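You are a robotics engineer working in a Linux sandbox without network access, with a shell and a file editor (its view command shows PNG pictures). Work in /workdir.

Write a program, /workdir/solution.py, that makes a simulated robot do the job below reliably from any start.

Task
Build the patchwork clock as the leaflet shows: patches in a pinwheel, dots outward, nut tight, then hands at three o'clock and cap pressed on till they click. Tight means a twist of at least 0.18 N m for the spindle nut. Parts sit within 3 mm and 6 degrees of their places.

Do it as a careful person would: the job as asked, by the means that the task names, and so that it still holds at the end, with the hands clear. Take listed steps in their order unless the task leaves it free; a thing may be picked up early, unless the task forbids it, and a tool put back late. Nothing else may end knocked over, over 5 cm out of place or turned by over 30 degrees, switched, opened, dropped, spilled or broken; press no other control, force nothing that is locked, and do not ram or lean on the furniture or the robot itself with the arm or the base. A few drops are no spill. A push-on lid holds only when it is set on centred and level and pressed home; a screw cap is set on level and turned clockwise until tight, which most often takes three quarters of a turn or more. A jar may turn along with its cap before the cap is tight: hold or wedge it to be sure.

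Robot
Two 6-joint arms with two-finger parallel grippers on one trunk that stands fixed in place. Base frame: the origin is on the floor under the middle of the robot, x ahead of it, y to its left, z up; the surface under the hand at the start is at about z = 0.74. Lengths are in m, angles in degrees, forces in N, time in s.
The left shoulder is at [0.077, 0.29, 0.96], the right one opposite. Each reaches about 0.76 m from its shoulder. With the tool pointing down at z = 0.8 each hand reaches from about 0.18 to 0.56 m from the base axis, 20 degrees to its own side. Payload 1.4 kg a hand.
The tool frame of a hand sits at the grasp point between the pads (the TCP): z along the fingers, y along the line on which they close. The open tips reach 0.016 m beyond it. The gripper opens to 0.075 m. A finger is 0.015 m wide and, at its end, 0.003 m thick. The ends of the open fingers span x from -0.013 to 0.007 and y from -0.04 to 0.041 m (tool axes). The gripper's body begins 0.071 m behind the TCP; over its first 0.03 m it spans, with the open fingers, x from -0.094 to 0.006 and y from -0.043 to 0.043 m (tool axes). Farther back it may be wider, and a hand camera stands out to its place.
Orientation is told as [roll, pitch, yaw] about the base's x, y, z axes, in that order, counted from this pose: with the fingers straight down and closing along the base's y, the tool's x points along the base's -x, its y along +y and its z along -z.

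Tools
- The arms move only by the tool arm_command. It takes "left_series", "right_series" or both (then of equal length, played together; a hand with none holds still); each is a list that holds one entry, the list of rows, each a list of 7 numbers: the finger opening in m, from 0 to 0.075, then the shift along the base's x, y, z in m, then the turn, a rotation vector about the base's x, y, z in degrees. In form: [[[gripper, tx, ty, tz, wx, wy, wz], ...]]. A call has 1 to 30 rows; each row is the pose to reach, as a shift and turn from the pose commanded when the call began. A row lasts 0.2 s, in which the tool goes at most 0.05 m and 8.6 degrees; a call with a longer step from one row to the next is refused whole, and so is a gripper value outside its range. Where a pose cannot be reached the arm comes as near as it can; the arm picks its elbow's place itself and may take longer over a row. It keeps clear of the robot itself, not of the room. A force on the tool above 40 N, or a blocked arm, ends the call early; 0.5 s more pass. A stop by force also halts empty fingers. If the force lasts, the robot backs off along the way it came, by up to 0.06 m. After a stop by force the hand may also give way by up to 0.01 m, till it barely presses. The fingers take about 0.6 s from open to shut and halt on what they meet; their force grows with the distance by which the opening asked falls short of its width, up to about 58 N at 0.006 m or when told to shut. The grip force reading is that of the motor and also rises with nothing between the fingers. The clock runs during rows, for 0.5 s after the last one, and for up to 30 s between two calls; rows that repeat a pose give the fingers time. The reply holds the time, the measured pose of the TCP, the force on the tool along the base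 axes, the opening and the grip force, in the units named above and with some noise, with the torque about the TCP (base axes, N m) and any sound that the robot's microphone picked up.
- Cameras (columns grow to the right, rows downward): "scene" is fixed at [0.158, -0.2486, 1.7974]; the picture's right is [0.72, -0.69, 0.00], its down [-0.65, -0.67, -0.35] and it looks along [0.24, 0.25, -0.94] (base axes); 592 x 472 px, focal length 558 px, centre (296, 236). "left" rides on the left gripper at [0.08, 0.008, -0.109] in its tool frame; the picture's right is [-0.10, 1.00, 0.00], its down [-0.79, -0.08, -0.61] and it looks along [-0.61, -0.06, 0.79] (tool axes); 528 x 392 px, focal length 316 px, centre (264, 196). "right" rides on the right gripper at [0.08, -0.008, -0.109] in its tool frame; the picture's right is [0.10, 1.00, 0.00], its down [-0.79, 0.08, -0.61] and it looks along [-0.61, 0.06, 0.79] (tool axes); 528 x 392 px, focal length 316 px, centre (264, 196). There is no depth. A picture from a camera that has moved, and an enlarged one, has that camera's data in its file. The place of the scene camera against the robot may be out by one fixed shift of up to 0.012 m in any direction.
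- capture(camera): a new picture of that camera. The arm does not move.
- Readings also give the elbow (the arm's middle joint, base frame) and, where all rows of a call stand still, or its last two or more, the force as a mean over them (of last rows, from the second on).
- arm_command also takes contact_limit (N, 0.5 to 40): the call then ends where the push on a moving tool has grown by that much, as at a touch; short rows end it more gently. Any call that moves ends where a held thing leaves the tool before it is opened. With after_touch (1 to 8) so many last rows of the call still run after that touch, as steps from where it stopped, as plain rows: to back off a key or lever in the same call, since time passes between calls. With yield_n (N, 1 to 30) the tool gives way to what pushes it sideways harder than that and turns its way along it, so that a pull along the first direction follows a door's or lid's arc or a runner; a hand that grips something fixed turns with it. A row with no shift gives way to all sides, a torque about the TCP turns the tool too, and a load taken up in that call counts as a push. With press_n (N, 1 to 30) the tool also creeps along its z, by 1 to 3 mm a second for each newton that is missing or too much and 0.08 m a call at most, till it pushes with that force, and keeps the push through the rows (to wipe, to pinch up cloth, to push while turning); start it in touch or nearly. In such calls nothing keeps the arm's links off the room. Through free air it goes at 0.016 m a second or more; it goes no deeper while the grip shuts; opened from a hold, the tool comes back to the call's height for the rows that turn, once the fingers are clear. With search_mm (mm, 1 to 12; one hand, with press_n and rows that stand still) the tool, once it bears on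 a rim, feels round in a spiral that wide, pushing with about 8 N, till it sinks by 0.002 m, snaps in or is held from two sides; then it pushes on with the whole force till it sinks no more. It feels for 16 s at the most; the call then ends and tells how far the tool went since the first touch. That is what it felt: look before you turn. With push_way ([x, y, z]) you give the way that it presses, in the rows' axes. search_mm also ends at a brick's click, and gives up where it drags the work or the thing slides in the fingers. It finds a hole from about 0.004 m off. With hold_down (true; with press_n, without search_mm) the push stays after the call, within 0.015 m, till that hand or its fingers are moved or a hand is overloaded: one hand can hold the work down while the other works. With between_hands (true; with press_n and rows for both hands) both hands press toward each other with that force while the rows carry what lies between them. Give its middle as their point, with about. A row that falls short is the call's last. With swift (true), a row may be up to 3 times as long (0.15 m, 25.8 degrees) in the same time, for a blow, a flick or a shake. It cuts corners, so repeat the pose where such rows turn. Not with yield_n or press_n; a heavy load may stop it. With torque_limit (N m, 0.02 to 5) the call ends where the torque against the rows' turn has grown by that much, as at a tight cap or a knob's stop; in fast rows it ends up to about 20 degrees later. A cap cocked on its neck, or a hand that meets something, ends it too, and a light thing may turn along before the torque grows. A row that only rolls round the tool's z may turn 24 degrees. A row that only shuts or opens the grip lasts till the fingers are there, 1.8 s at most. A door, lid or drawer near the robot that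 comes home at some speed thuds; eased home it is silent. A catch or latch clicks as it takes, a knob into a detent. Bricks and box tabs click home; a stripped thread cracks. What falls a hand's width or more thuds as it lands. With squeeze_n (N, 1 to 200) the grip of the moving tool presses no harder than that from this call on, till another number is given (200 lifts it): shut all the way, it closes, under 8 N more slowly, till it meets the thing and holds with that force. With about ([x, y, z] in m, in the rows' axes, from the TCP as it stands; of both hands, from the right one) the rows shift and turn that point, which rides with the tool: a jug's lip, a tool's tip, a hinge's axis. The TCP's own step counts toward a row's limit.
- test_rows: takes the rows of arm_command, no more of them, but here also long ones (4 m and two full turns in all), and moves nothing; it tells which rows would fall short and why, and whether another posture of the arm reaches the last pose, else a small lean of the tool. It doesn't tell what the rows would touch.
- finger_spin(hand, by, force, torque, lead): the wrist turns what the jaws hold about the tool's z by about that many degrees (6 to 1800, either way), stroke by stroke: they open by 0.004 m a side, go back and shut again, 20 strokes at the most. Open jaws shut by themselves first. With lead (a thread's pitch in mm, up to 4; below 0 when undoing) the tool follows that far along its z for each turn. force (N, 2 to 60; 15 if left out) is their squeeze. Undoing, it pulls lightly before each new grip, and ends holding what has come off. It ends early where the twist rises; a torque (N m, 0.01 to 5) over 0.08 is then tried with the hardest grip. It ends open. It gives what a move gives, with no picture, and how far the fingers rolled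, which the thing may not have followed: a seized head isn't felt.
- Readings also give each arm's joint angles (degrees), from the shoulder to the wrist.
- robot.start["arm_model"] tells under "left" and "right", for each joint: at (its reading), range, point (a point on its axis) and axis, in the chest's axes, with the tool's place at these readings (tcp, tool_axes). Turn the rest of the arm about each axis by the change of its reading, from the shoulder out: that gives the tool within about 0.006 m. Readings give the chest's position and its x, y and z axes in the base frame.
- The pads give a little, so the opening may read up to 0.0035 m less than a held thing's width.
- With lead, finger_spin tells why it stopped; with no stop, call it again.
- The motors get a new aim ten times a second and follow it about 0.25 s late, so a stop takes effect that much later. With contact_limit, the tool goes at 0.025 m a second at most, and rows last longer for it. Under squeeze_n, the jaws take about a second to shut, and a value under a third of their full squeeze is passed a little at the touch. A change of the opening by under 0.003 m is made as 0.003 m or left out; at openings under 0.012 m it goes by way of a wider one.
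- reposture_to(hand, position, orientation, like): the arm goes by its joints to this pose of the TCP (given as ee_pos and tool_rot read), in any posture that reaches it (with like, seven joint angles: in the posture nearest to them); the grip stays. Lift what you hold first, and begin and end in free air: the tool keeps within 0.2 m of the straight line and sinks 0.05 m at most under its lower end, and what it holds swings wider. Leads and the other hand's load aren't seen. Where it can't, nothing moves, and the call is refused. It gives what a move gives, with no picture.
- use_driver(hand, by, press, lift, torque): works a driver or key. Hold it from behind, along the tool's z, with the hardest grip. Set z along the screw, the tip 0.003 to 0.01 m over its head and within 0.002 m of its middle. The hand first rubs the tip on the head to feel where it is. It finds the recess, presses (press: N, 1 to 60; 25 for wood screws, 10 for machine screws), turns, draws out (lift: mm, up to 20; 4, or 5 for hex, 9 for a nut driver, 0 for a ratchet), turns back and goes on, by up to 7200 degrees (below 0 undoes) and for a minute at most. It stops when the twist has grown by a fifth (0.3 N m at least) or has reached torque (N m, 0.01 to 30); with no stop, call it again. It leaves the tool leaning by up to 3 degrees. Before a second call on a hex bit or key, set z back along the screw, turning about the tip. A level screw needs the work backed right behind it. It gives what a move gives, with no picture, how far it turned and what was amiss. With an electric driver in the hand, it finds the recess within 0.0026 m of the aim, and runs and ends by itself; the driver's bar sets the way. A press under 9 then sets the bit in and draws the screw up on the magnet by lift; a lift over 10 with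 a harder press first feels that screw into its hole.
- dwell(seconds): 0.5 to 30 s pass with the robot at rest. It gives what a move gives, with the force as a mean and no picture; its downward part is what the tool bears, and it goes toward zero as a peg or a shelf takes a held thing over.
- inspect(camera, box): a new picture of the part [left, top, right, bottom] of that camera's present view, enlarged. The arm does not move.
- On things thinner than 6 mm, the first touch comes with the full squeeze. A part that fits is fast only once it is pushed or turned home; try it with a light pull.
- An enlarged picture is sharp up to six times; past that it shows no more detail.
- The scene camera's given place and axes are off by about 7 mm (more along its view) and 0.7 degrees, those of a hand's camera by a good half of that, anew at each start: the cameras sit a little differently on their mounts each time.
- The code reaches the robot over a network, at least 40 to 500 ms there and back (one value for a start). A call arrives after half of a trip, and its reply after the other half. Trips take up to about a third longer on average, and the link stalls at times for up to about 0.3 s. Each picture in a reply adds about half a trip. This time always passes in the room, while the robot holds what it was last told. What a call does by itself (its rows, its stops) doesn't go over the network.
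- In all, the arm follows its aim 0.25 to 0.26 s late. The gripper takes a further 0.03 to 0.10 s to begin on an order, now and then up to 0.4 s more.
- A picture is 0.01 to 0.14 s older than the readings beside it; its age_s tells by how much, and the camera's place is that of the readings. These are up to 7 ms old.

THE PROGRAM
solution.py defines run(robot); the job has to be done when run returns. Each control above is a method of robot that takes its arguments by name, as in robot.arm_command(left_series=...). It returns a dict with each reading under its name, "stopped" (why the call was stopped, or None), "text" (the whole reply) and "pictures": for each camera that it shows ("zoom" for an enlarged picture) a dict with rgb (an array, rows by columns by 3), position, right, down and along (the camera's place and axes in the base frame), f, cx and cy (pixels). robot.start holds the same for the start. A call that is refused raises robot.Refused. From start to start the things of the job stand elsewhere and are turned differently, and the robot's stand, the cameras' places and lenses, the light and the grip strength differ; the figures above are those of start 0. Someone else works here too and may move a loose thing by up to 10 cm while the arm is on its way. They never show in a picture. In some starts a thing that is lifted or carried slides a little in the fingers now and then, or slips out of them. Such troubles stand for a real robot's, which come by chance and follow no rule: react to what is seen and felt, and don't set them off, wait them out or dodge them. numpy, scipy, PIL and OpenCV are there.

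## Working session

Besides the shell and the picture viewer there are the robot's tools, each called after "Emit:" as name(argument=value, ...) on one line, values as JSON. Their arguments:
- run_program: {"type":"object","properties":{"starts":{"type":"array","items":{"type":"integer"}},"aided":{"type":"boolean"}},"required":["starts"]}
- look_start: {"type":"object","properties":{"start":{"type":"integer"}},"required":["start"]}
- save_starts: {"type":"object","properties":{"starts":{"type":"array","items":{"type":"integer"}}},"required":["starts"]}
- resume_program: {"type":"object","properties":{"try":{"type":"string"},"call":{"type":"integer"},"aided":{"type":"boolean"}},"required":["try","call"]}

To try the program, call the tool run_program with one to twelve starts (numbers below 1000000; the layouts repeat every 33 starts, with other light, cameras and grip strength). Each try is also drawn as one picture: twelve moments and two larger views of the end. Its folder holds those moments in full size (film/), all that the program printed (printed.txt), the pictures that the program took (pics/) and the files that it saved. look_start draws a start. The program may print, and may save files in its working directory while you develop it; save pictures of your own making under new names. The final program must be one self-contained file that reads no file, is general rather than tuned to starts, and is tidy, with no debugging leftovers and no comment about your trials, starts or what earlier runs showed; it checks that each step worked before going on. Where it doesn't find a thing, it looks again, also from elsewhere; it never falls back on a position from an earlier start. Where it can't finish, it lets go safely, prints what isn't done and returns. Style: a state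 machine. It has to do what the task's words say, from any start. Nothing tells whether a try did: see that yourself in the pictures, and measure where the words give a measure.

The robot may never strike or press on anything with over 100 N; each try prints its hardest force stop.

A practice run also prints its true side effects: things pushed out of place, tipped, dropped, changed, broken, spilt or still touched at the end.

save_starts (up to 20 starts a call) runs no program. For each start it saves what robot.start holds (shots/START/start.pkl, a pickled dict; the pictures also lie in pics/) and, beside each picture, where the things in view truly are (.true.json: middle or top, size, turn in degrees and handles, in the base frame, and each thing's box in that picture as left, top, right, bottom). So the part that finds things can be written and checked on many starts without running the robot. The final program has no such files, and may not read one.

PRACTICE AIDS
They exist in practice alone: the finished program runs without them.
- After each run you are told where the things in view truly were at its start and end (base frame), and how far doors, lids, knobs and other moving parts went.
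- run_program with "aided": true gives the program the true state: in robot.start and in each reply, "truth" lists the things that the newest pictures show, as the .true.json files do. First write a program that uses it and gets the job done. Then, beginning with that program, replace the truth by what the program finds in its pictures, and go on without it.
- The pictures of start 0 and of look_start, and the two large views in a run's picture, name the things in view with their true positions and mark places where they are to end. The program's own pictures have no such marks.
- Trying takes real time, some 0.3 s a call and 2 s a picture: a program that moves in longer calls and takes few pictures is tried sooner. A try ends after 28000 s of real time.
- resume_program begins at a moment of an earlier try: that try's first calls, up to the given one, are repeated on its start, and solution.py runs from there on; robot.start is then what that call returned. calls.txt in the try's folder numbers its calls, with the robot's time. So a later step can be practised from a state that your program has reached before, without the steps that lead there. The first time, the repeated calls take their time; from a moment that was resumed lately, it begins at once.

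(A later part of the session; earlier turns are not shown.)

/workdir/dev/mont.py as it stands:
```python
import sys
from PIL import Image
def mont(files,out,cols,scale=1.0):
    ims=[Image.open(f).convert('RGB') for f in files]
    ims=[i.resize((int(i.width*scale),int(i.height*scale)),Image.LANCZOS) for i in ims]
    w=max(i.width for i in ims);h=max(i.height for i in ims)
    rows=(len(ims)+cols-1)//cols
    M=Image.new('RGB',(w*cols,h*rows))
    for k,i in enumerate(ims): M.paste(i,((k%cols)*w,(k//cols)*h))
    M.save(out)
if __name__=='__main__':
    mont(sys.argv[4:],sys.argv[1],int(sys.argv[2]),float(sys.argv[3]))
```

View /workdir/dev/m1.png

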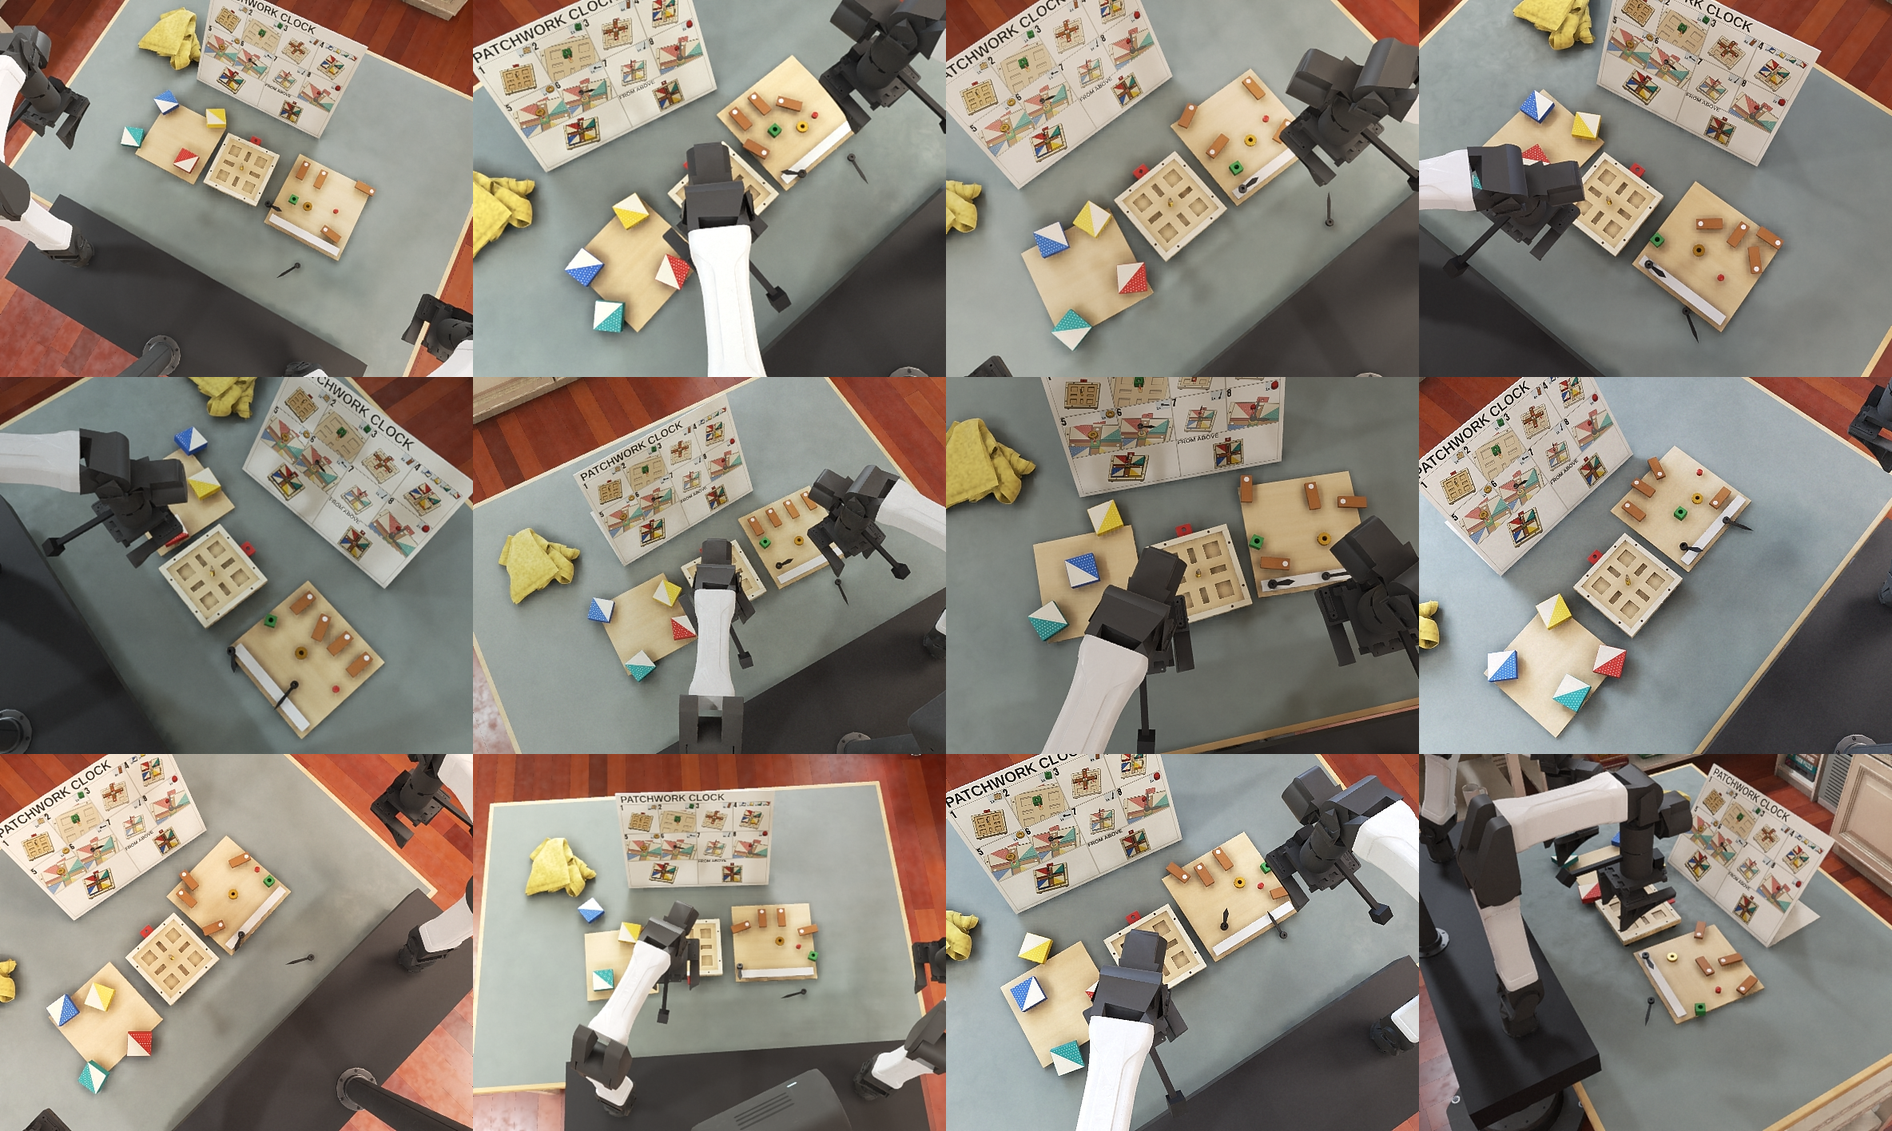

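View /workdir/dev/m2.png

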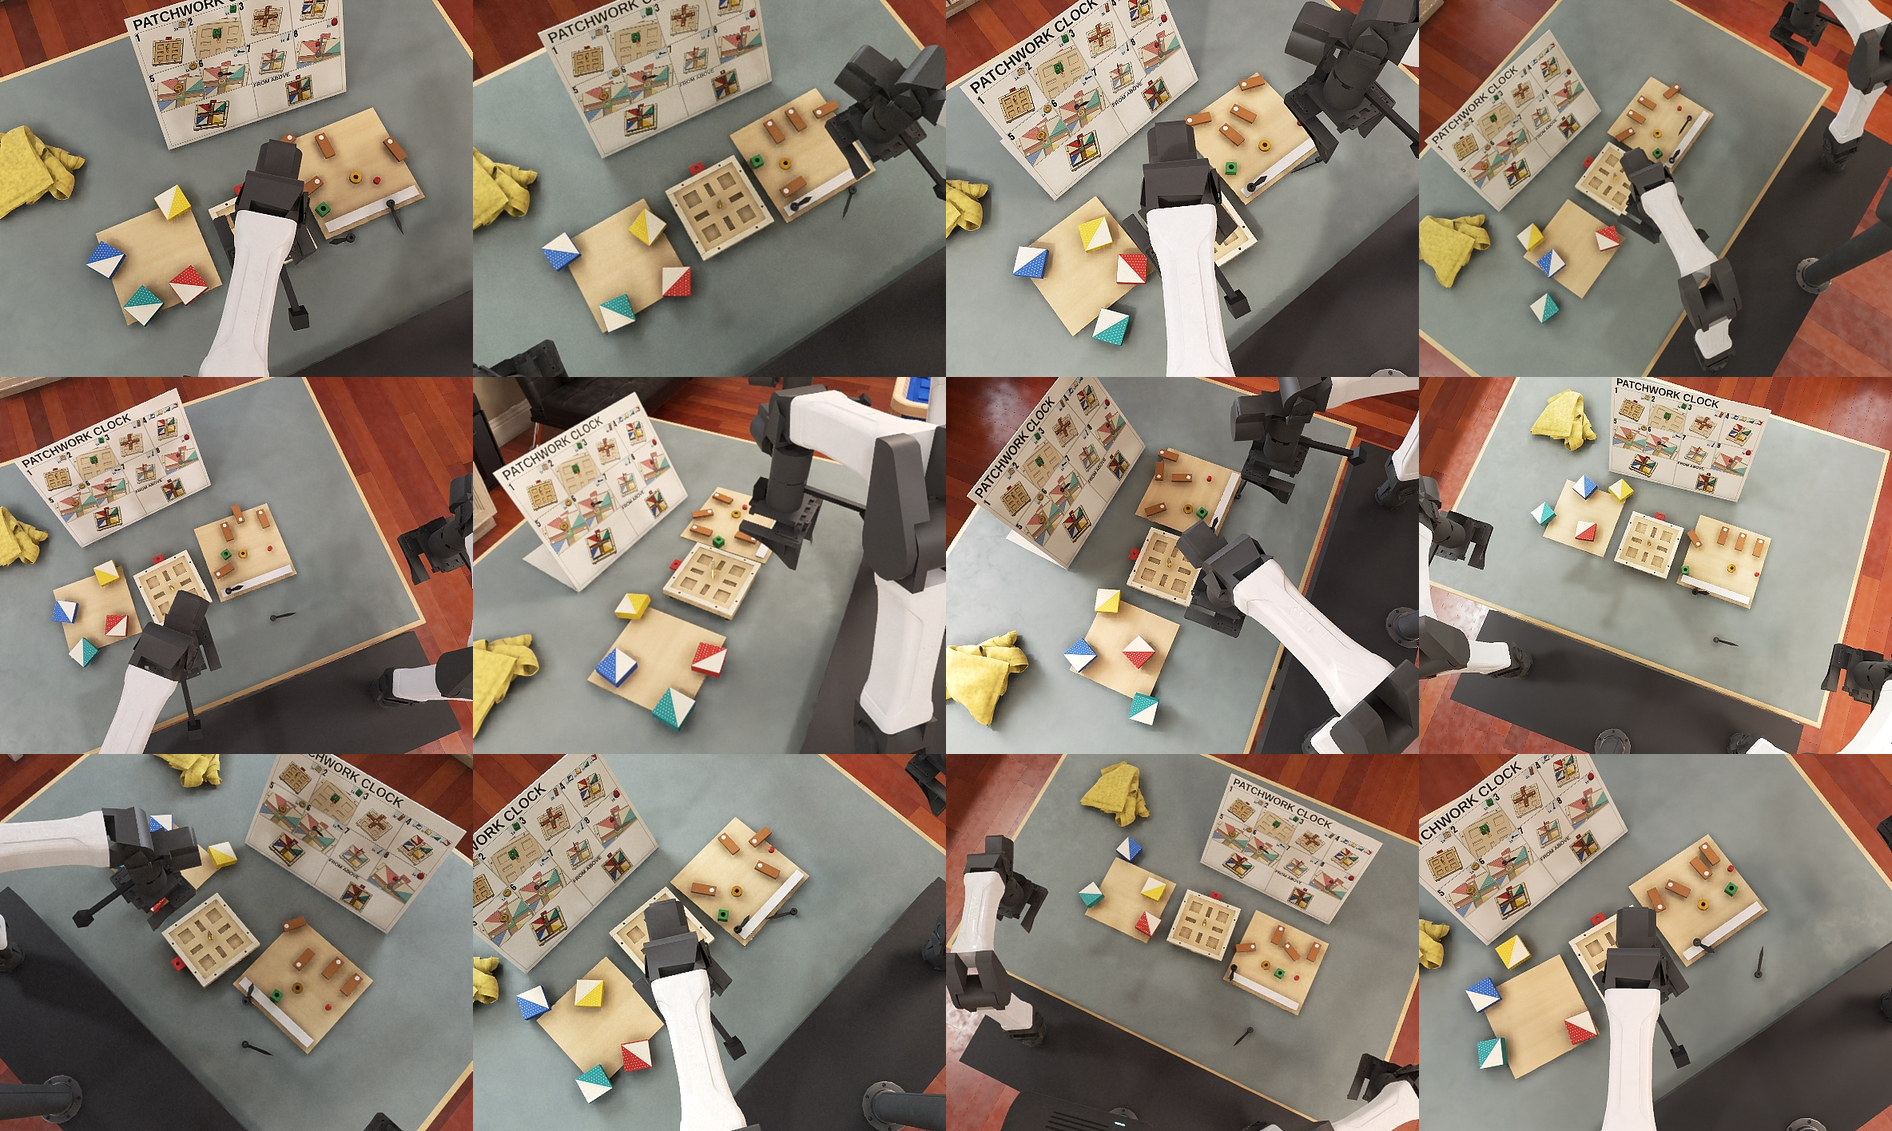

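```bash
cd /workdir && cat > solution.py <<'E'
import numpy as np, pickle, time, os
def run(robot):
    s=robot.start
    print(os.getcwd(), [m for m in dir(robot) if not m.startswith('_')])
    t=time.time()
    r=robot.arm_command(left_series=[[[0.075,0.02*k,-0.005*k,-0.015*k,0,0,0] for k in range(1,7)]])
    print('move',time.time()-t, list(r.keys())); t=time.time()
    print(r['text'])
    print(type(r['pictures']), list(r['pictures'].keys()),time.time()-t); t=time.time()
    for k in r['pictures']:
        print(k,r['pictures'][k]['rgb'].shape,time.time()-t); t=time.time()
    for i in range(3):
        r=robot.arm_command(left_series=[[[0.075,0.001,0,0,0,0,0]]])
        print('move',time.time()-t,r['time_s'],r['left_ee_pos'],r['left_tool_rot'],r['left_joint angles']); t=time.time()
    r=robot.capture(camera='left'); print('cap',time.time()-t, r['text']); t=time.time()
    r=robot.inspect(camera='left',box=[132,98,396,294]); print('insp',time.time()-t, list(r.keys())); t=time.time()
    r=robot.dwell(seconds=1); print('dwell',time.time()-t,r['left_ee_pos']); t=time.time()
    r=robot.test_rows(left_series=[[[0.075,0.3,0,0,0,0,0]]]); print('test',time.time()-t,r['text']); t=time.time()
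E
```

```text
(no output)
```

Emit:
run_program(starts=[0])

```text
start 0: the program ran to its end; ended at 6 s after 8 calls; force stops 0; side effects: none; picture: runs/005_start0/film.png
truly, at the start (base frame, m): clock board middle [0.452, 0.096, 0.782], turned -92.0 degrees; clock patch middle [0.357, 0.254, 0.756], turned 99.0 degrees; clock patch middle [0.391, 0.432, 0.755], turned 138.0 degrees; clock patch middle [0.544, 0.248, 0.758], turned 166.0 degrees; clock patch middle [0.52, 0.409, 0.758], turned -87.0 degrees; hour strip middle [0.575, -0.072, 0.753], turned -134.0 degrees; hour strip middle [0.478, -0.238, 0.753], turned -103.0 degrees; hour strip middle [0.55, -0.158, 0.753], turned -90.0 degrees; hour strip middle [0.576, -0.215, 0.753], turned 174.0 degrees; centre square middle [0.49, -0.089, 0.755], turned -135.0 degrees; spindle nut middle [0.46, -0.13, 0.75], turned 180.0 degrees; hour hand middle [0.381, -0.059, 0.757], turned 158.0 degrees; minute hand middle [0.347, -0.19, 0.752], turned 90.0 degrees; spindle cap middle [0.496, -0.173, 0.752], turned 54.0 degrees; patch board middle [0.464, 0.317, 0.743], turned -90.0 degrees; clock parts board middle [0.48, -0.13, 0.746], turned -90.0 degrees
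truly, at the end (base frame, m): clock board middle [0.452, 0.096, 0.782], turned -92.0 degrees; clock patch middle [0.357, 0.254, 0.756], turned 99.0 degrees; clock patch middle [0.391, 0.432, 0.755], turned 138.0 degrees; clock patch middle [0.544, 0.248, 0.758], turned 166.0 degrees; hour strip middle [0.575, -0.072, 0.753], turned -134.0 degrees; hour strip middle [0.478, -0.238, 0.753], turned -103.0 degrees; hour strip middle [0.55, -0.158, 0.753], turned -90.0 degrees; hour strip middle [0.576, -0.215, 0.753], turned 174.0 degrees; centre square middle [0.49, -0.089, 0.755], turned -135.0 degrees; spindle nut middle [0.46, -0.13, 0.75], turned 180.0 degrees; hour hand middle [0.381, -0.059, 0.757], turned 158.0 degrees; minute hand middle [0.347, -0.19, 0.752], turned 90.0 degrees; spindle cap middle [0.496, -0.173, 0.752], turned 54.0 degrees; patch board middle [0.464, 0.317, 0.743], turned -90.0 degrees; clock parts board middle [0.48, -0.13, 0.746], turned -90.0 degrees; clock leaflet middle [0.768, 0.082, 0.873], turned -77.0 degrees
/workdir/runs/005_start0 ['Refused', 'start']
move 1.2191855907440186 ['stopped', 'text', 'time_s', 'left_ee_pos', 'left_tool_rot', 'left_ft_force', 'left_ft_torque', 'left_grip_width', 'left_finger_force', 'left_joint angles', 'left_elbow', 'right_ee_pos', 'right_tool_rot', 'right_ft_force', 'right_ft_torque', 'right_grip_width', 'right_finger_force', 'right_joint angles', 'right_elbow', "left joints allow a turn about the tool's z of", 'chest position', 'chest axes', 'pictures']
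time_s: 1.8
left_ee_pos: [0.4139, 0.1052, 0.8876]
left_tool_rot: [-0.9, 0.4, -0.4]
left_ft_force: [-7.4, 3.3, -1.5]
left_ft_torque: [-0.03, 0.08, 0.06]
left_grip_width: 0.0749
left_finger_force: 0.0
left_joint angles: [25.7, 40.9, 0.0, 70.1, 69.0, 89.0, 25.3]
left_elbow: [0.2341, 0.216, 1.1589]
right_ee_pos: [0.256, -0.4687, 0.9709]
right_tool_rot: [-0.3, 1.5, -1.0]
right_ft_force: [-0.5, -0.2, 0.1]
right_ft_torque: [-0.02, 0.03, 0.01]
right_grip_width: 0.0749
right_finger_force: 0.1
right_joint angles: [-34.6, 5.7, 0.0, 100.9, 74.4, 91.1, -33.6]
right_elbow: [0.098, -0.3259, 1.2231]
left joints allow a turn about the tool's z of: [150.0, -90.0]
chest position: [-0.0001, 0.0, 0.96]
chest axes: [[1.0, 0.0, 0.0], [0.0, 1.0, 0.0], [0.0, 0.0, 1.0]]
<class 'dict'> [] 4.5299530029296875e-06
move 0.5148763656616211 2.6 [0.4157, 0.1042, 0.8889] [-1.1, 0.1, -0.5] [25.7, 41.0, 0.0, 69.7, 69.0, 89.0, 25.2]
move 0.498197078704834 3.4 [0.419, 0.1033, 0.8881] [-1.2, -0.2, -0.6] [25.7, 41.6, 0.0, 68.8, 69.0, 89.0, 25.1]
move 0.4527871608734131 4.2 [0.4203, 0.1043, 0.8888] [-1.3, -0.3, -0.6] [25.5, 41.6, 0.0, 68.6, 69.0, 89.0, 25.0]
cap 0.38690972328186035 taken
insp 0.3539299964904785 ['stopped', 'text', '2.00 times; it has an f, cx and cy of its own', 'pictures']
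dwell 0.8861386775970459 [0.4207, 0.1047, 0.8889]
test 0.21368765830993652 left hand would fall short: row 1 (row 1: joint 4 at its end (1 is at the shoulder); short by 0.238 m and 0.0 degrees; no clear posture reaches the last pose from here)
```

```bash
cd /workdir; d=$(ls -d runs/* | tail -1); cat $d/printed.txt; cat $d/calls.txt | cut -c1-200; ls $d/pics $d/film
```

```text
/workdir/runs/005_start0 ['Refused', 'start']
move 1.2191855907440186 ['stopped', 'text', 'time_s', 'left_ee_pos', 'left_tool_rot', 'left_ft_force', 'left_ft_torque', 'left_grip_width', 'left_finger_force', 'left_joint angles', 'left_elbow', 'right_ee_pos', 'right_tool_rot', 'right_ft_force', 'right_ft_torque', 'right_grip_width', 'right_finger_force', 'right_joint angles', 'right_elbow', "left joints allow a turn about the tool's z of", 'chest position', 'chest axes', 'pictures']
time_s: 1.8
left_ee_pos: [0.4139, 0.1052, 0.8876]
left_tool_rot: [-0.9, 0.4, -0.4]
left_ft_force: [-7.4, 3.3, -1.5]
left_ft_torque: [-0.03, 0.08, 0.06]
left_grip_width: 0.0749
left_finger_force: 0.0
left_joint angles: [25.7, 40.9, 0.0, 70.1, 69.0, 89.0, 25.3]
left_elbow: [0.2341, 0.216, 1.1589]
right_ee_pos: [0.256, -0.4687, 0.9709]
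right_tool_rot: [-0.3, 1.5, -1.0]
right_ft_force: [-0.5, -0.2, 0.1]
right_ft_torque: [-0.02, 0.03, 0.01]
right_grip_width: 0.0749
right_finger_force: 0.1
right_joint angles: [-34.6, 5.7, 0.0, 100.9, 74.4, 91.1, -33.6]
right_elbow: [0.098, -0.3259, 1.2231]
left joints allow a turn about the tool's z of: [150.0, -90.0]
chest position: [-0.0001, 0.0, 0.96]
chest axes: [[1.0, 0.0, 0.0], [0.0, 1.0, 0.0], [0.0, 0.0, 1.0]]
<class 'dict'> [] 4.5299530029296875e-06
move 0.5148763656616211 2.6 [0.4157, 0.1042, 0.8889] [-1.1, 0.1, -0.5] [25.7, 41.0, 0.0, 69.7, 69.0, 89.0, 25.2]
move 0.498197078704834 3.4 [0.419, 0.1033, 0.8881] [-1.2, -0.2, -0.6] [25.7, 41.6, 0.0, 68.8, 69.0, 89.0, 25.1]
move 0.4527871608734131 4.2 [0.4203, 0.1043, 0.8888] [-1.3, -0.3, -0.6] [25.5, 41.6, 0.0, 68.6, 69.0, 89.0, 25.0]
cap 0.38690972328186035 taken
insp 0.3539299964904785 ['stopped', 'text', '2.00 times; it has an f, cx and cy of its own', 'pictures']
dwell 0.8861386775970459 [0.4207, 0.1047, 0.8889]
test 0.21368765830993652 left hand would fall short: row 1 (row 1: joint 4 at its end (1 is at the shoulder); short by 0.238 m and 0.0 degrees; no clear posture reaches the last pose from here)
1 1.8 s arm_command
2 2.6 s arm_command
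3 3.4 s arm_command
4 4.2 s arm_command
5 4.2 s capture
6 4.3 s inspect
7 6.0 s dwell
8 6.0 s test_rows
runs/005_start0/film:
00_0s.png
01_0s.png
02_0s.png
03_6s.png
04_6s.png
05_6s.png
06_6s.png
07_6s.png
08_6s.png
09_6s.png
10_6s.png
11_6s.png

runs/005_start0/pics:
000_left.json
000_left.png
000_right.json
000_right.png
000_scene.json
000_scene.png
005_left.json
005_left.png
006_zoom.json
006_zoom.png
```

```bash
cd /workdir && cat > dev/base.py <<'E'
import numpy as np, pickle, time
from scipy.spatial.transform import Rotation as Rot
R_DOWN=np.diag([-1.,1.,-1.])
def pose(R,p):
    T=np.eye(4);T[:3,:3]=R;T[:3,3]=p;return T
def inv(T):
    R=T[:3,:3].T;return pose(R,-R@T[:3,3])
def rpy(r): return Rot.from_euler('xyz',r,degrees=True).as_matrix()@R_DOWN
def to_rpy(R): return Rot.from_matrix(R@R_DOWN.T).as_euler('xyz',degrees=True)
def rv(v): return Rot.from_rotvec(v).as_matrix()
def rlog(R): return Rot.from_matrix(R).as_rotvec()
def tool(r,h): return pose(rpy(r[h+'_tool_rot']),r[h+'_ee_pos'])
def campose(p):
    R=np.array([p['right'],p['down'],p['along']]).T
    u,_,v=np.linalg.svd(R);return pose(u@v,p['position'])
class Bot:
    def __init__(s,robot):
        s.robot=robot;s.r=robot.start;s.cmd={h:tool(s.r,h) for h in('left','right')};s.g={h:0.075 for h in s.cmd};s.log=[]
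    def move(s,h,T,g=None,hold=0,step=0.04,**kw):
        if g is not None:s.g[h]=g
        A=s.cmd[h];d=T[:3,3]-A[:3,3];w=np.degrees(rlog(T[:3,:3]@A[:3,:3].T))
        n=max(1,int(np.ceil(max(np.linalg.norm(d)/step,np.linalg.norm(w)/8))))
        rows=[[s.g[h],*map(float,d*k/n),*map(float,w*k/n)] for k in list(range(1,n+1))+[n]*hold]
        s.r=s.robot.arm_command(**{h+'_series':[rows]},**kw);s.cmd[h]=T.copy()
        return s.r
    def shot(s,cam,box=None,tag=''):
        r=s.robot.capture(camera=cam) if box is None else s.robot.inspect(camera=cam,box=[int(b) for b in box])
        p=dict(r['pictures'][cam if box is None else 'zoom'])
        p.update(cam=cam,tag=tag,box=box,r={k:v for k,v in s.r.items() if k not in('pictures',)},truth=r.get('truth'),cmd={k:v.copy() for k,v in s.cmd.items()})
        s.log.append(p);return p
    def save(s): pickle.dump(s.log,open('log.pkl','wb'))
E
cat > solution.py <<'E'
import sys; sys.path.insert(0,'/workdir/dev')
from base import *
np.set_printoptions(precision=2,suppress=True,linewidth=200)
def run(robot):
    b=Bot(robot)
    f=open('out.txt','w')
    def rep(tag,h):
        T=tool(b.r,h);C=b.cmd[h]
        print(tag,b.r['time_s'],(T[:3,3]-C[:3,3])*1000,np.degrees(rlog(T[:3,:3]@C[:3,:3].T)),b.r[h+'_ft_force'],b.r[h+'_joint angles'],b.r['stopped'],file=f)
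    h='left'
    T=pose(rpy([0,0,-30]),[0.42,0.08,0.90])
    b.r=robot.reposture_to(hand=h,position=[0.42,0.08,0.90],orientation=[0,0,-30]);b.cmd[h]=T;rep('repost',h)
    for i in range(3):
        b.r=robot.dwell(seconds=1);rep('dwell',h)
    for i in range(3):
        b.move(h,T);rep('same',h)
    for ax in range(3):
        for d in [1,2,3,4,5,6,5,4,3,2,1,0]:
            U=T.copy();U[ax,3]+=d*0.001
            b.move(h,U);rep(f'ax{ax} {d}',h)
    for g in [0.075,0.05,0.03,0.015,0.0]:
        b.move(h,T,g=g,hold=3);b.shot(h,tag=f'g{g}');rep(f'g {b.r[h+"_grip_width"]}',h)
    b.save()
E
```

```text
(no output)
```

Emit:
run_program(starts=[2])

```text
start 2: the program ran to its end; ended at 50 s after 53 calls; force stops 0; side effects: none; picture: runs/006_start2/film.png
truly, at the start (base frame, m): clock board middle [0.457, 0.05, 0.782], turned -90.0 degrees; clock patch middle [0.378, 0.178, 0.758], turned 12.0 degrees; clock patch middle [0.386, 0.313, 0.758], turned -45.0 degrees; clock patch middle [0.556, 0.25, 0.758], turned -147.0 degrees; clock patch middle [0.496, 0.343, 0.758], turned -60.0 degrees; hour strip middle [0.534, -0.095, 0.753], turned 0.0 degrees; hour strip middle [0.55, -0.152, 0.753], turned -90.0 degrees; hour strip middle [0.55, -0.208, 0.753], turned -90.0 degrees; hour strip middle [0.584, -0.28, 0.753], turned 19.0 degrees; centre square middle [0.478, -0.106, 0.755], turned 73.0 degrees; spindle nut middle [0.46, -0.18, 0.75], turned 180.0 degrees; hour hand middle [0.419, -0.124, 0.75], turned -87.0 degrees; minute hand middle [0.231, -0.169, 0.744], turned -3.0 degrees; spindle cap middle [0.435, -0.266, 0.752], turned -72.0 degrees; patch board middle [0.465, 0.265, 0.743], turned -90.0 degrees; clock parts board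 middle [0.48, -0.18, 0.746], turned -90.0 degrees
truly, at the end (base frame, m): clock board middle [0.457, 0.05, 0.782], turned -90.0 degrees; clock patch middle [0.378, 0.178, 0.758], turned 12.0 degrees; clock patch middle [0.386, 0.313, 0.758], turned -45.0 degrees; clock patch middle [0.556, 0.25, 0.758], turned -147.0 degrees; clock patch middle [0.496, 0.343, 0.758], turned -60.0 degrees; hour strip middle [0.534, -0.095, 0.753], turned 0.0 degrees; hour strip middle [0.55, -0.152, 0.753], turned -90.0 degrees; hour strip middle [0.55, -0.208, 0.753], turned -90.0 degrees; hour strip middle [0.584, -0.28, 0.753], turned 19.0 degrees; centre square middle [0.478, -0.106, 0.755], turned 73.0 degrees; spindle nut middle [0.46, -0.18, 0.75], turned 180.0 degrees; hour hand middle [0.419, -0.124, 0.75], turned -87.0 degrees; minute hand middle [0.231, -0.169, 0.744], turned -3.0 degrees; spindle cap middle [0.435, -0.266, 0.752], turned -72.0 degrees; patch board middle [0.465, 0.265, 0.743], turned -90.0 degrees; clock parts board middle [0.48, -0.18, 0.746], turned -90.0 degrees
```

```bash
cd /workdir && d=$(ls -d runs/* | tail -1); cat $d/out.txt;  python3 dev/mont.py dev/m1.png 3 1 $(ls $d/pics/*left.png | tail -6)
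```

```text
repost 1.2 [-0.9 -2.3 -1.5] [-0.77 -0.15  2.6 ] [-6.4, 3.7, -2.5] [31.1, 46.6, 0.0, 57.7, 75.2, 89.4, 3.7] None
dwell 2.9 [-0.5 -1.1 -0.7] [-0.77 -0.14  1.  ] [-5.1, 3.7, -1.8] [31.1, 46.6, 0.0, 57.5, 75.4, 89.4, 2.1] None
dwell 4.5 [-0.4 -1.1 -0.7] [-0.77 -0.14  1.  ] [-5.9, 4.4, -1.9] [31.1, 46.6, 0.0, 57.5, 75.4, 89.4, 2.1] None
dwell 6.2 [-0.4 -1.1 -0.7] [-0.77 -0.14  1.  ] [-5.3, 3.9, -2.5] [31.1, 46.6, 0.0, 57.5, 75.4, 89.4, 2.1] None
same 7.1 [-0.4 -1.1 -0.7] [-0.77 -0.14  1.  ] [-4.8, 3.8, -1.6] [31.1, 46.6, 0.0, 57.5, 75.4, 89.4, 2.1] None
same 7.9 [-0.4 -1.1 -0.7] [-0.77 -0.14  1.  ] [-5.0, 3.9, -2.1] [31.1, 46.6, 0.0, 57.5, 75.4, 89.4, 2.1] None
same 8.8 [-0.4 -1.1 -0.7] [-0.77 -0.14  1.  ] [-5.9, 4.1, -2.7] [31.1, 46.6, 0.0, 57.5, 75.4, 89.4, 2.1] None
ax0 1 9.7 [-0.2 -1.3  1.2] [-0.87 -0.31  0.9 ] [-6.0, 3.6, -2.7] [31.1, 46.6, 0.0, 57.1, 75.6, 89.4, 2.0] None
ax0 2 10.6 [ 0.1 -1.8  3.2] [-1.06 -0.66  0.89] [-6.2, 4.7, -2.4] [31.1, 46.6, 0.0, 56.6, 75.8, 89.4, 1.9] None
ax0 3 11.4 [-0.5 -2.1  4.6] [-1.11 -0.75  0.89] [-7.4, 5.5, -1.7] [31.1, 46.5, 0.0, 56.2, 76.0, 89.4, 1.9] None
ax0 4 12.4 [-1.1 -1.8  5.1] [-1.16 -0.83  0.79] [-8.5, 5.3, -2.5] [31.0, 46.5, 0.0, 56.2, 76.0, 89.4, 1.8] None
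ax0 5 13.3 [-0.4 -2.7  6.6] [-1.31 -1.09  0.79] [-8.5, 5.6, -2.5] [31.0, 46.7, 0.0, 55.4, 76.3, 89.4, 1.8] None
ax0 6 14.2 [-0.5 -2.6  7.8] [-1.31 -1.09  0.79] [-8.5, 5.3, -2.1] [31.0, 47.0, 0.0, 54.7, 76.7, 89.4, 1.7] None
ax0 5 15.0 [ 0.3 -2.5  7.8] [-1.26 -1.01  0.79] [-10.2, 4.7, -2.6] [31.0, 47.0, 0.0, 54.7, 76.8, 89.4, 1.7] None
ax0 4 15.9 [ 1.4 -3.2  7.8] [-1.31 -1.09  0.69] [-5.4, 2.1, -0.7] [31.0, 47.0, 0.0, 54.6, 76.7, 89.4, 1.7] None
ax0 3 16.8 [ 2.5 -3.7  8. ] [-1.45 -1.13  0.69] [1.0, -0.4, 2.0] [31.1, 47.0, 0.0, 54.6, 76.7, 89.4, 1.8] None
ax0 2 17.7 [ 2.9 -3.5  7.4] [-1.35 -0.96  0.69] [2.2, -1.6, 1.5] [31.1, 47.0, 0.0, 54.7, 76.7, 89.4, 1.8] None
ax0 1 18.6 [ 3.9 -3.5  7.4] [-1.35 -0.96  0.69] [1.3, -1.3, 1.7] [31.1, 47.0, 0.0, 54.7, 76.7, 89.4, 1.8] None
ax0 0 19.5 [ 1.5 -1.9  4. ] [-0.82 -0.22  0.7 ] [3.7, -2.4, 0.8] [31.1, 47.0, 0.0, 55.6, 76.7, 89.4, 1.8] None
ax1 1 20.3 [ 1.3 -2.7  3.7] [-0.82 -0.22  0.7 ] [3.7, -2.4, 1.7] [31.1, 47.0, 0.0, 55.7, 76.7, 89.4, 1.8] None
ax1 2 21.2 [-1.1 -1.6  1. ] [-0.42  0.47  0.7 ] [3.6, -1.7, 2.1] [31.0, 47.0, 0.0, 56.4, 76.7, 89.4, 1.7] None
ax1 3 22.1 [-1.5 -1.8  0.7] [-0.37  0.56  0.8 ] [3.5, -2.6, 1.1] [31.0, 47.0, 0.0, 56.6, 76.7, 89.4, 1.7] None
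ax1 4 23.0 [-2.9 -1.4 -1.7] [-0.08  1.08  0.8 ] [4.5, -2.2, 0.5] [30.9, 47.0, 0.0, 57.2, 76.6, 89.4, 1.7] None
ax1 5 23.9 [-2.7 -2.  -1.6] [-0.08  1.08  0.7 ] [4.2, -2.1, 1.3] [30.9, 47.1, 0.0, 57.1, 76.7, 89.4, 1.6] None
ax1 6 24.8 [-3.  -2.2 -2. ] [-0.03  1.17  0.61] [5.1, -3.1, 0.1] [30.8, 47.0, 0.0, 57.3, 76.6, 89.4, 1.4] None
ax1 5 25.7 [-3.1 -1.3 -2. ] [-0.03  1.17  0.61] [3.6, -3.0, 2.1] [30.8, 47.0, 0.0, 57.3, 76.6, 89.4, 1.4] None
ax1 4 26.5 [-3.3 -0.7 -2. ] [-0.03  1.17  0.61] [3.9, -2.5, 0.7] [30.9, 47.0, 0.0, 57.3, 76.6, 89.4, 1.4] None
ax1 3 27.4 [-3.6 -0.2 -2. ] [-0.02  1.17  0.51] [3.4, -1.7, 0.3] [31.0, 47.0, 0.0, 57.3, 76.6, 89.4, 1.5] None
ax1 2 28.3 [-3.9  0.6 -2.1] [-0.02  1.17  0.41] [0.1, 0.3, -0.3] [31.0, 47.0, 0.0, 57.3, 76.7, 89.4, 1.5] None
ax1 1 29.2 [-4.3  1.2 -2.1] [0.03 1.25 0.41] [-3.1, 0.7, -1.5] [31.1, 47.0, 0.0, 57.3, 76.7, 89.4, 1.5] None
ax1 0 30.1 [-4.4  2.1 -2.1] [0.03 1.25 0.41] [-1.8, 0.7, -0.2] [31.1, 47.0, 0.0, 57.3, 76.7, 89.4, 1.5] None
ax2 1 30.9 [-4.5  2.1 -3.1] [0.03 1.25 0.41] [-3.1, 1.5, -1.4] [31.1, 47.0, 0.0, 57.3, 76.7, 89.4, 1.5] None
ax2 2 31.8 [-4.7  2.2 -4. ] [0.03 1.25 0.41] [-3.2, 2.1, -1.6] [31.1, 47.0, 0.0, 57.3, 76.7, 89.4, 1.5] None
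ax2 3 32.7 [-4.8  2.3 -4.9] [0.08 1.34 0.41] [-4.7, 2.2, -2.6] [31.1, 47.0, 0.0, 57.3, 76.8, 89.4, 1.5] None
ax2 4 33.6 [-1.7  0.1 -2.6] [-0.42  0.47  0.4 ] [-4.4, 3.4, -2.1] [31.1, 47.0, 0.0, 56.4, 76.8, 89.4, 1.5] None
ax2 5 34.5 [-1.7  0.1 -3.6] [-0.42  0.47  0.4 ] [-6.3, 3.6, -1.7] [31.1, 47.0, 0.0, 56.4, 76.8, 89.4, 1.5] None
ax2 6 35.3 [-0.7 -0.5 -3.3] [-0.52  0.3   0.4 ] [-5.6, 4.3, -2.5] [31.1, 47.0, 0.0, 56.1, 76.8, 89.4, 1.5] None
ax2 5 36.2 [-0.5 -0.4 -2.3] [-0.57  0.21  0.4 ] [-4.5, 2.1, -1.0] [31.1, 47.0, 0.0, 56.1, 76.8, 89.4, 1.5] None
ax2 4 37.1 [-0.2 -0.6 -1.3] [-0.57  0.21  0.4 ] [-0.2, 1.4, -0.8] [31.1, 47.0, 0.0, 56.1, 76.8, 89.4, 1.5] None
ax2 3 37.9 [-0.2 -0.7 -0.4] [-0.57  0.21  0.4 ] [-1.4, 0.8, -1.1] [31.1, 47.0, 0.0, 56.1, 76.8, 89.4, 1.5] None
ax2 2 38.8 [-0.2 -0.7  0.3] [-0.62  0.12  0.4 ] [0.6, 0.1, -0.6] [31.1, 47.0, 0.0, 56.1, 76.7, 89.4, 1.5] None
ax2 1 39.7 [-0.2 -0.7  1.3] [-0.62  0.12  0.4 ] [0.8, 0.2, 0.0] [31.1, 47.0, 0.0, 56.1, 76.7, 89.4, 1.5] None
ax2 0 40.5 [ 0.1 -1.   2.3] [-0.67  0.04  0.4 ] [4.3, -2.7, 1.9] [31.1, 47.0, 0.0, 56.0, 76.6, 89.4, 1.5] None
g 0.075 42.0 [ 0.1 -1.   2.3] [-0.67  0.04  0.4 ] [3.6, -1.6, 1.2] [31.1, 47.0, 0.0, 56.0, 76.6, 89.4, 1.5] None
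g 0.05 44.0 [-0.6 -0.1  1.3] [-0.52  0.3   0.4 ] [4.1, -2.8, 2.0] [31.1, 47.0, 0.0, 56.3, 76.6, 89.4, 1.5] None
g 0.0299 46.0 [-0.8  0.2  1.3] [-0.52  0.3   0.4 ] [0.8, 0.0, 0.4] [31.1, 47.0, 0.0, 56.3, 76.6, 89.4, 1.5] None
g 0.015 48.0 [-0.9  0.3  1.3] [-0.47  0.38  0.4 ] [0.2, 0.8, 0.7] [31.1, 47.0, 0.0, 56.3, 76.7, 89.4, 1.5] None
g 0.0 49.9 [-0.8  0.2  1.3] [-0.52  0.3   0.4 ] [0.5, -0.3, 1.6] [31.1, 47.0, 0.0, 56.3, 76.7, 89.4, 1.5] None
```

View /workdir/dev/m1.png

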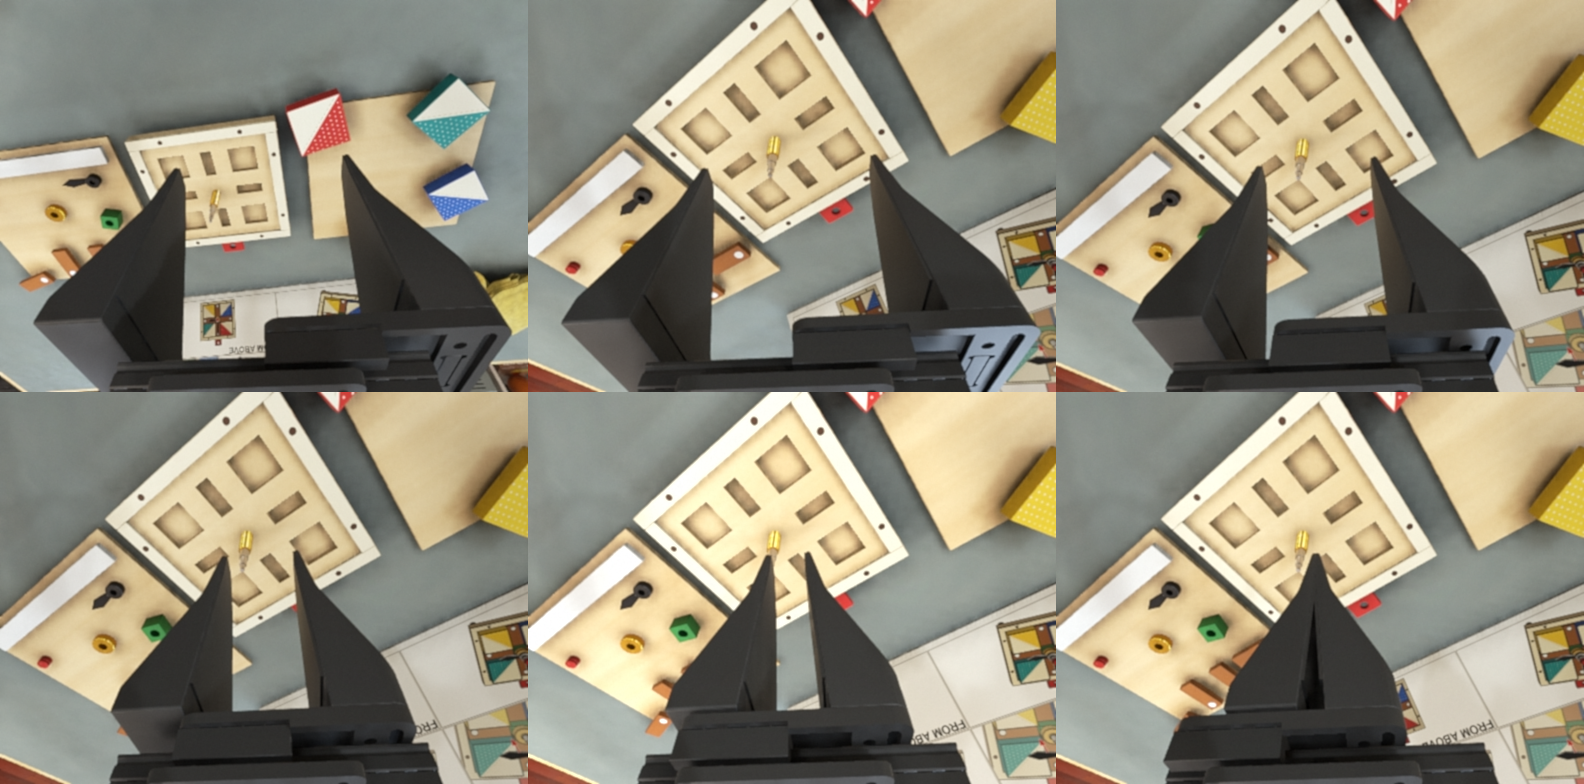

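```bash
cd /workdir && cat > dev/t1.py <<'E'
from base import *
np.set_printoptions(precision=4,suppress=True,linewidth=200)
def chain(m,q):
    T=np.eye(4);out=[]
    for a,p,at,x in zip(m['axis'],m['point'],m['at'],q):
        a=np.array(a);p=np.array(p)
        out.append((T[:3,:3]@a,T[:3,:3]@p+T[:3,3]))
        if np.linalg.norm(a)<.5: continue
        R=rv(a/np.linalg.norm(a)*np.radians(x-at));T=T@pose(R,p-R@p)
    return out,T@pose(np.array(m['tool_axes']).T,m['tcp'])
for h in('left','right'):
    A=[]
    for s in range(33):
        d=pickle.load(open(f'/workdir/shots/{s}/start.pkl','rb'))
        o,T=chain(d['arm_model'][h],[0,0,0,90,90,90,0])
        A.append(np.r_[np.array(o).reshape(7,6).ravel(),T[:3].T.ravel(),d['chest position'],d['chest axes'][0]])
    print(h);print(np.c_[np.mean(A,0).reshape(-1,6),np.std(A,0).reshape(-1,6).max(1)])
E
cd dev && python3 t1.py
```

```text
left
[[ 0.      0.     -1.      0.06    0.3    -0.0409  0.    ]
 [-0.      1.      0.      0.08    0.3    -0.      0.0001]
 [ 0.      0.      0.      0.08    0.3    -0.      0.    ]
 [-0.      1.      0.      0.08    0.3     0.264   0.0001]
 [-0.      1.     -0.      0.325   0.3     0.324   0.0001]
 [ 1.     -0.     -0.      0.3645  0.3     0.25    0.0001]
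 [ 0.     -0.      1.      0.325   0.3     0.2147  0.0001]
 [-1.     -0.      0.     -0.      1.      0.      0.0001]
 [-0.      0.     -1.      0.281   0.3     0.0837  0.0001]
 [-0.      0.      0.96    1.     -0.0004  0.      0.0001]]
right
[[ 0.      0.      1.      0.06   -0.3    -0.0409  0.    ]
 [-0.      1.      0.      0.08   -0.3    -0.      0.0001]
 [ 0.      0.      0.      0.08   -0.3    -0.      0.    ]
 [-0.      1.      0.      0.08   -0.3     0.264   0.0001]
 [-0.      1.      0.      0.325  -0.3     0.324   0.0001]
 [-1.     -0.     -0.      0.3645 -0.3     0.25    0.0001]
 [ 0.      0.     -1.      0.325  -0.3     0.2147  0.0001]
 [-1.      0.     -0.      0.      1.      0.      0.0001]
 [ 0.      0.     -1.      0.281  -0.3     0.0837  0.0001]
 [-0.      0.      0.96    1.     -0.0004  0.      0.0001]]
```

```bash
cd /workdir && cat >> dev/base.py <<'E'
def rx(a): return rv([np.radians(a),0,0])
def ry(a): return rv([0,np.radians(a),0])
def rz(a): return rv([0,0,np.radians(a)])
SIDE={'left':1,'right':-1}
def canon(h,q):
    s=SIDE[h];return np.array([-s*q[0],q[1],q[3],q[4],s*(q[5]-90),s*q[6]])
def fk(h,a):
    R1=rz(a[0]);R2=R1@ry(a[1]);R3=R2@ry(a[2]-90);R4=R3@ry(a[3]-90);R=R4@rx(a[4])@rz(a[5])@R_DOWN
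    p=np.array([0.06,0.3*SIDE[h],0.96])+R1@[0.02,0,0]+R2@[0,0,0.264]+R3@[0.245,0,0.06]+R4@[0,0,-0.074]+R@[0.044,0,0.1663]
    return pose(R,p)
def ik(h,T):
    R=T[:3,:3];W=T[:3,3]-R@[0.044,0,0.1663]-[0.06,0.3*SIDE[h],0.96]
    a1=np.degrees(np.arctan2(W[1],W[0]));M=rz(-a1)@R@R_DOWN
    pit,a5,a6=Rot.from_matrix(M).as_euler('YXZ',degrees=True)
    P=rz(-a1)@W-ry(pit)@[0,0,-0.074]-[0.02,0,0];D=np.hypot(P[0],P[2]);L1=0.264;L2=np.hypot(.245,.06)
    c=(L1*L1+D*D-L2*L2)/(2*L1*D)
    if c>1: return None
    a2=np.degrees(np.arctan2(P[0],P[2])-np.arccos(c))
    e=np.degrees(np.arccos((D*D-L1*L1-L2*L2)/(2*L1*L2)));a3=e+np.degrees(np.arctan2(.06,.245))
    return np.array([a1,a2,a3,pit+180-a2-a3,a5,a6])
def jac(h,a):
    T=fk(h,a);J=[]
    for i in range(6):
        U=fk(h,a+np.eye(6)[i]*1e-3);J.append(np.r_[(U[:3,3]-T[:3,3])*1e3,np.degrees(rlog(U[:3,:3]@T[:3,:3].T))]/1e-3)
    return np.array(J).T
def joints(r,h):
    a=canon(h,r[h+'_joint angles']);T=fk(h,a);U=tool(r,h)
    e=np.r_[(U[:3,3]-T[:3,3])*1e3,np.degrees(rlog(U[:3,:3]@T[:3,:3].T))]
    return a+np.linalg.lstsq(np.vstack([jac(h,a),np.eye(6)]),np.r_[e,np.zeros(6)],rcond=None)[0]
def path(s,h,Ts,g=None,**kw):
    if g is not None:s.g[h]=g
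    A=s.cmd[h]
    rows=[[s.g[h],*map(float,T[:3,3]-A[:3,3]),*map(float,np.degrees(rlog(T[:3,:3]@A[:3,:3].T)))] for T in Ts]
    s.r=s.robot.arm_command(**{h+'_series':[rows]},**kw);s.cmd[h]=Ts[-1].copy();return s.r
Bot.path=path
def repost(s,h,T):
    s.r=s.robot.reposture_to(hand=h,position=list(map(float,T[:3,3])),orientation=list(map(float,to_rpy(T[:3,:3]))));s.cmd[h]=T.copy()
Bot.repost=repost
E
cat > solution.py <<'E'
import sys; sys.path.insert(0,'/workdir/dev')
from base import *
def run(robot):
    b=Bot(robot);h='left';rng=np.random.default_rng(0)
    T=pose(rpy([0,0,-30]),[0.455,0.06,0.90]);b.repost(h,T);a0=ik(h,T)
    b.shot(h,tag='a')
    for i in range(60):
        a=a0+rng.uniform(-1,1,6)*[0.8,1.6,1.8,1.5,1.5,2]
        b.path(h,[fk(h,a)]);b.shot(h,tag='rand')
        if i%6==0: b.path(h,[fk(h,a)]);b.shot(h,tag='same')
    for i in range(16):
        a=a0+rng.uniform(-1,1,6)*1.5
        amp=np.array([0.4,1.2,1.3,0.9,0.9,1.3])
        b.path(h,[fk(h,a+amp*k*(-1)**j) for j,k in enumerate(np.linspace(1.3,0.4,10))]+[fk(h,a)]) if i%2 else b.path(h,[fk(h,a+amp*k*(-1)**j) for j,k in enumerate(np.linspace(1.2,0.4,10)) for _ in range(2)]+[fk(h,a)])
        b.shot(h,tag='dith%d'%(i%2))
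    for (x,y,z,r,p,yw) in [(0.50,0.05,0.95,0,-10,0),(0.46,0.02,0.93,0,0,-90),(0.45,0.1,0.93,0,0,70),(0.42,0.05,0.88,0,15,-20),(0.47,0.06,0.86,0,-25,-30),(0.44,0.07,0.95,0,10,-30),(0.42,0.03,0.90,0,0,-140),(0.47,0.07,0.90,15,0,20)]:
        T=pose(rpy([r,p,yw]),[x,y,z]);a=ik(h,T)
        if a is None or a[3]>87: continue
        b.move(h,T,hold=3);b.shot(h,tag='view');b.shot(h,[132,40,396,236],tag='viewz')
    b.save()
E
```

```text
(no output)
```

Emit:
run_program(starts=[2])

```text
start 2: the program crashed; ended at 0 s after 1 calls; force stops 0; side effects: none; picture: runs/007_start2/film.png
truly, at the start (base frame, m): clock board middle [0.457, 0.05, 0.782], turned -90.0 degrees; clock patch middle [0.378, 0.178, 0.758], turned 12.0 degrees; clock patch middle [0.386, 0.313, 0.758], turned -45.0 degrees; clock patch middle [0.556, 0.25, 0.758], turned -147.0 degrees; clock patch middle [0.496, 0.343, 0.758], turned -60.0 degrees; hour strip middle [0.534, -0.095, 0.753], turned 0.0 degrees; hour strip middle [0.55, -0.152, 0.753], turned -90.0 degrees; hour strip middle [0.55, -0.208, 0.753], turned -90.0 degrees; hour strip middle [0.584, -0.28, 0.753], turned 19.0 degrees; centre square middle [0.478, -0.106, 0.755], turned 73.0 degrees; spindle nut middle [0.46, -0.18, 0.75], turned 180.0 degrees; hour hand middle [0.419, -0.124, 0.75], turned -87.0 degrees; minute hand middle [0.231, -0.169, 0.744], turned -3.0 degrees; spindle cap middle [0.435, -0.266, 0.752], turned -72.0 degrees; patch board middle [0.465, 0.265, 0.743], turned -90.0 degrees; clock parts board middle [0.48, -0.18, 0.746], turned -90.0 degrees
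truly, at the end (base frame, m): clock board middle [0.457, 0.05, 0.782], turned -90.0 degrees; clock patch middle [0.378, 0.178, 0.758], turned 12.0 degrees; clock patch middle [0.386, 0.313, 0.758], turned -45.0 degrees; clock patch middle [0.556, 0.25, 0.758], turned -147.0 degrees; clock patch middle [0.496, 0.343, 0.758], turned -60.0 degrees; hour strip middle [0.534, -0.095, 0.753], turned 0.0 degrees; hour strip middle [0.55, -0.152, 0.753], turned -90.0 degrees; hour strip middle [0.55, -0.208, 0.753], turned -90.0 degrees; hour strip middle [0.584, -0.28, 0.753], turned 19.0 degrees; centre square middle [0.478, -0.106, 0.755], turned 73.0 degrees; spindle nut middle [0.46, -0.18, 0.75], turned 180.0 degrees; hour hand middle [0.419, -0.124, 0.75], turned -87.0 degrees; minute hand middle [0.231, -0.169, 0.744], turned -3.0 degrees; spindle cap middle [0.435, -0.266, 0.752], turned -72.0 degrees; patch board middle [0.465, 0.265, 0.743], turned -90.0 degrees; clock parts board middle [0.48, -0.18, 0.746], turned -90.0 degrees
Traceback (most recent call last):
  File "solution.py", line 5, in run
    T=pose(rpy([0,0,-30]),[0.455,0.06,0.90]);b.repost(h,T);a0=ik(h,T)
                                             ~~~~~~~~^^^^^
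  File "/workdir/dev/base.py", line 68, in repost
    s.r=s.robot.reposture_to(hand=h,position=list(map(float,T[:3,3])),orientation=list(map(float,to_rpy(T[:3,:3]))));s.cmd[h]=T.copy()
        ~~~~~~~~~~~~~~~~~~~~^^^^^^^^^^^^^^^^^^^^^^^^^^^^^^^^^^^^^^^^^^^^^^^^^^^^^^^^^^^^^^^^^^^^^^^^^^^^^^^^^^^^^^^^
Refused: it found no way there; nothing moved
```

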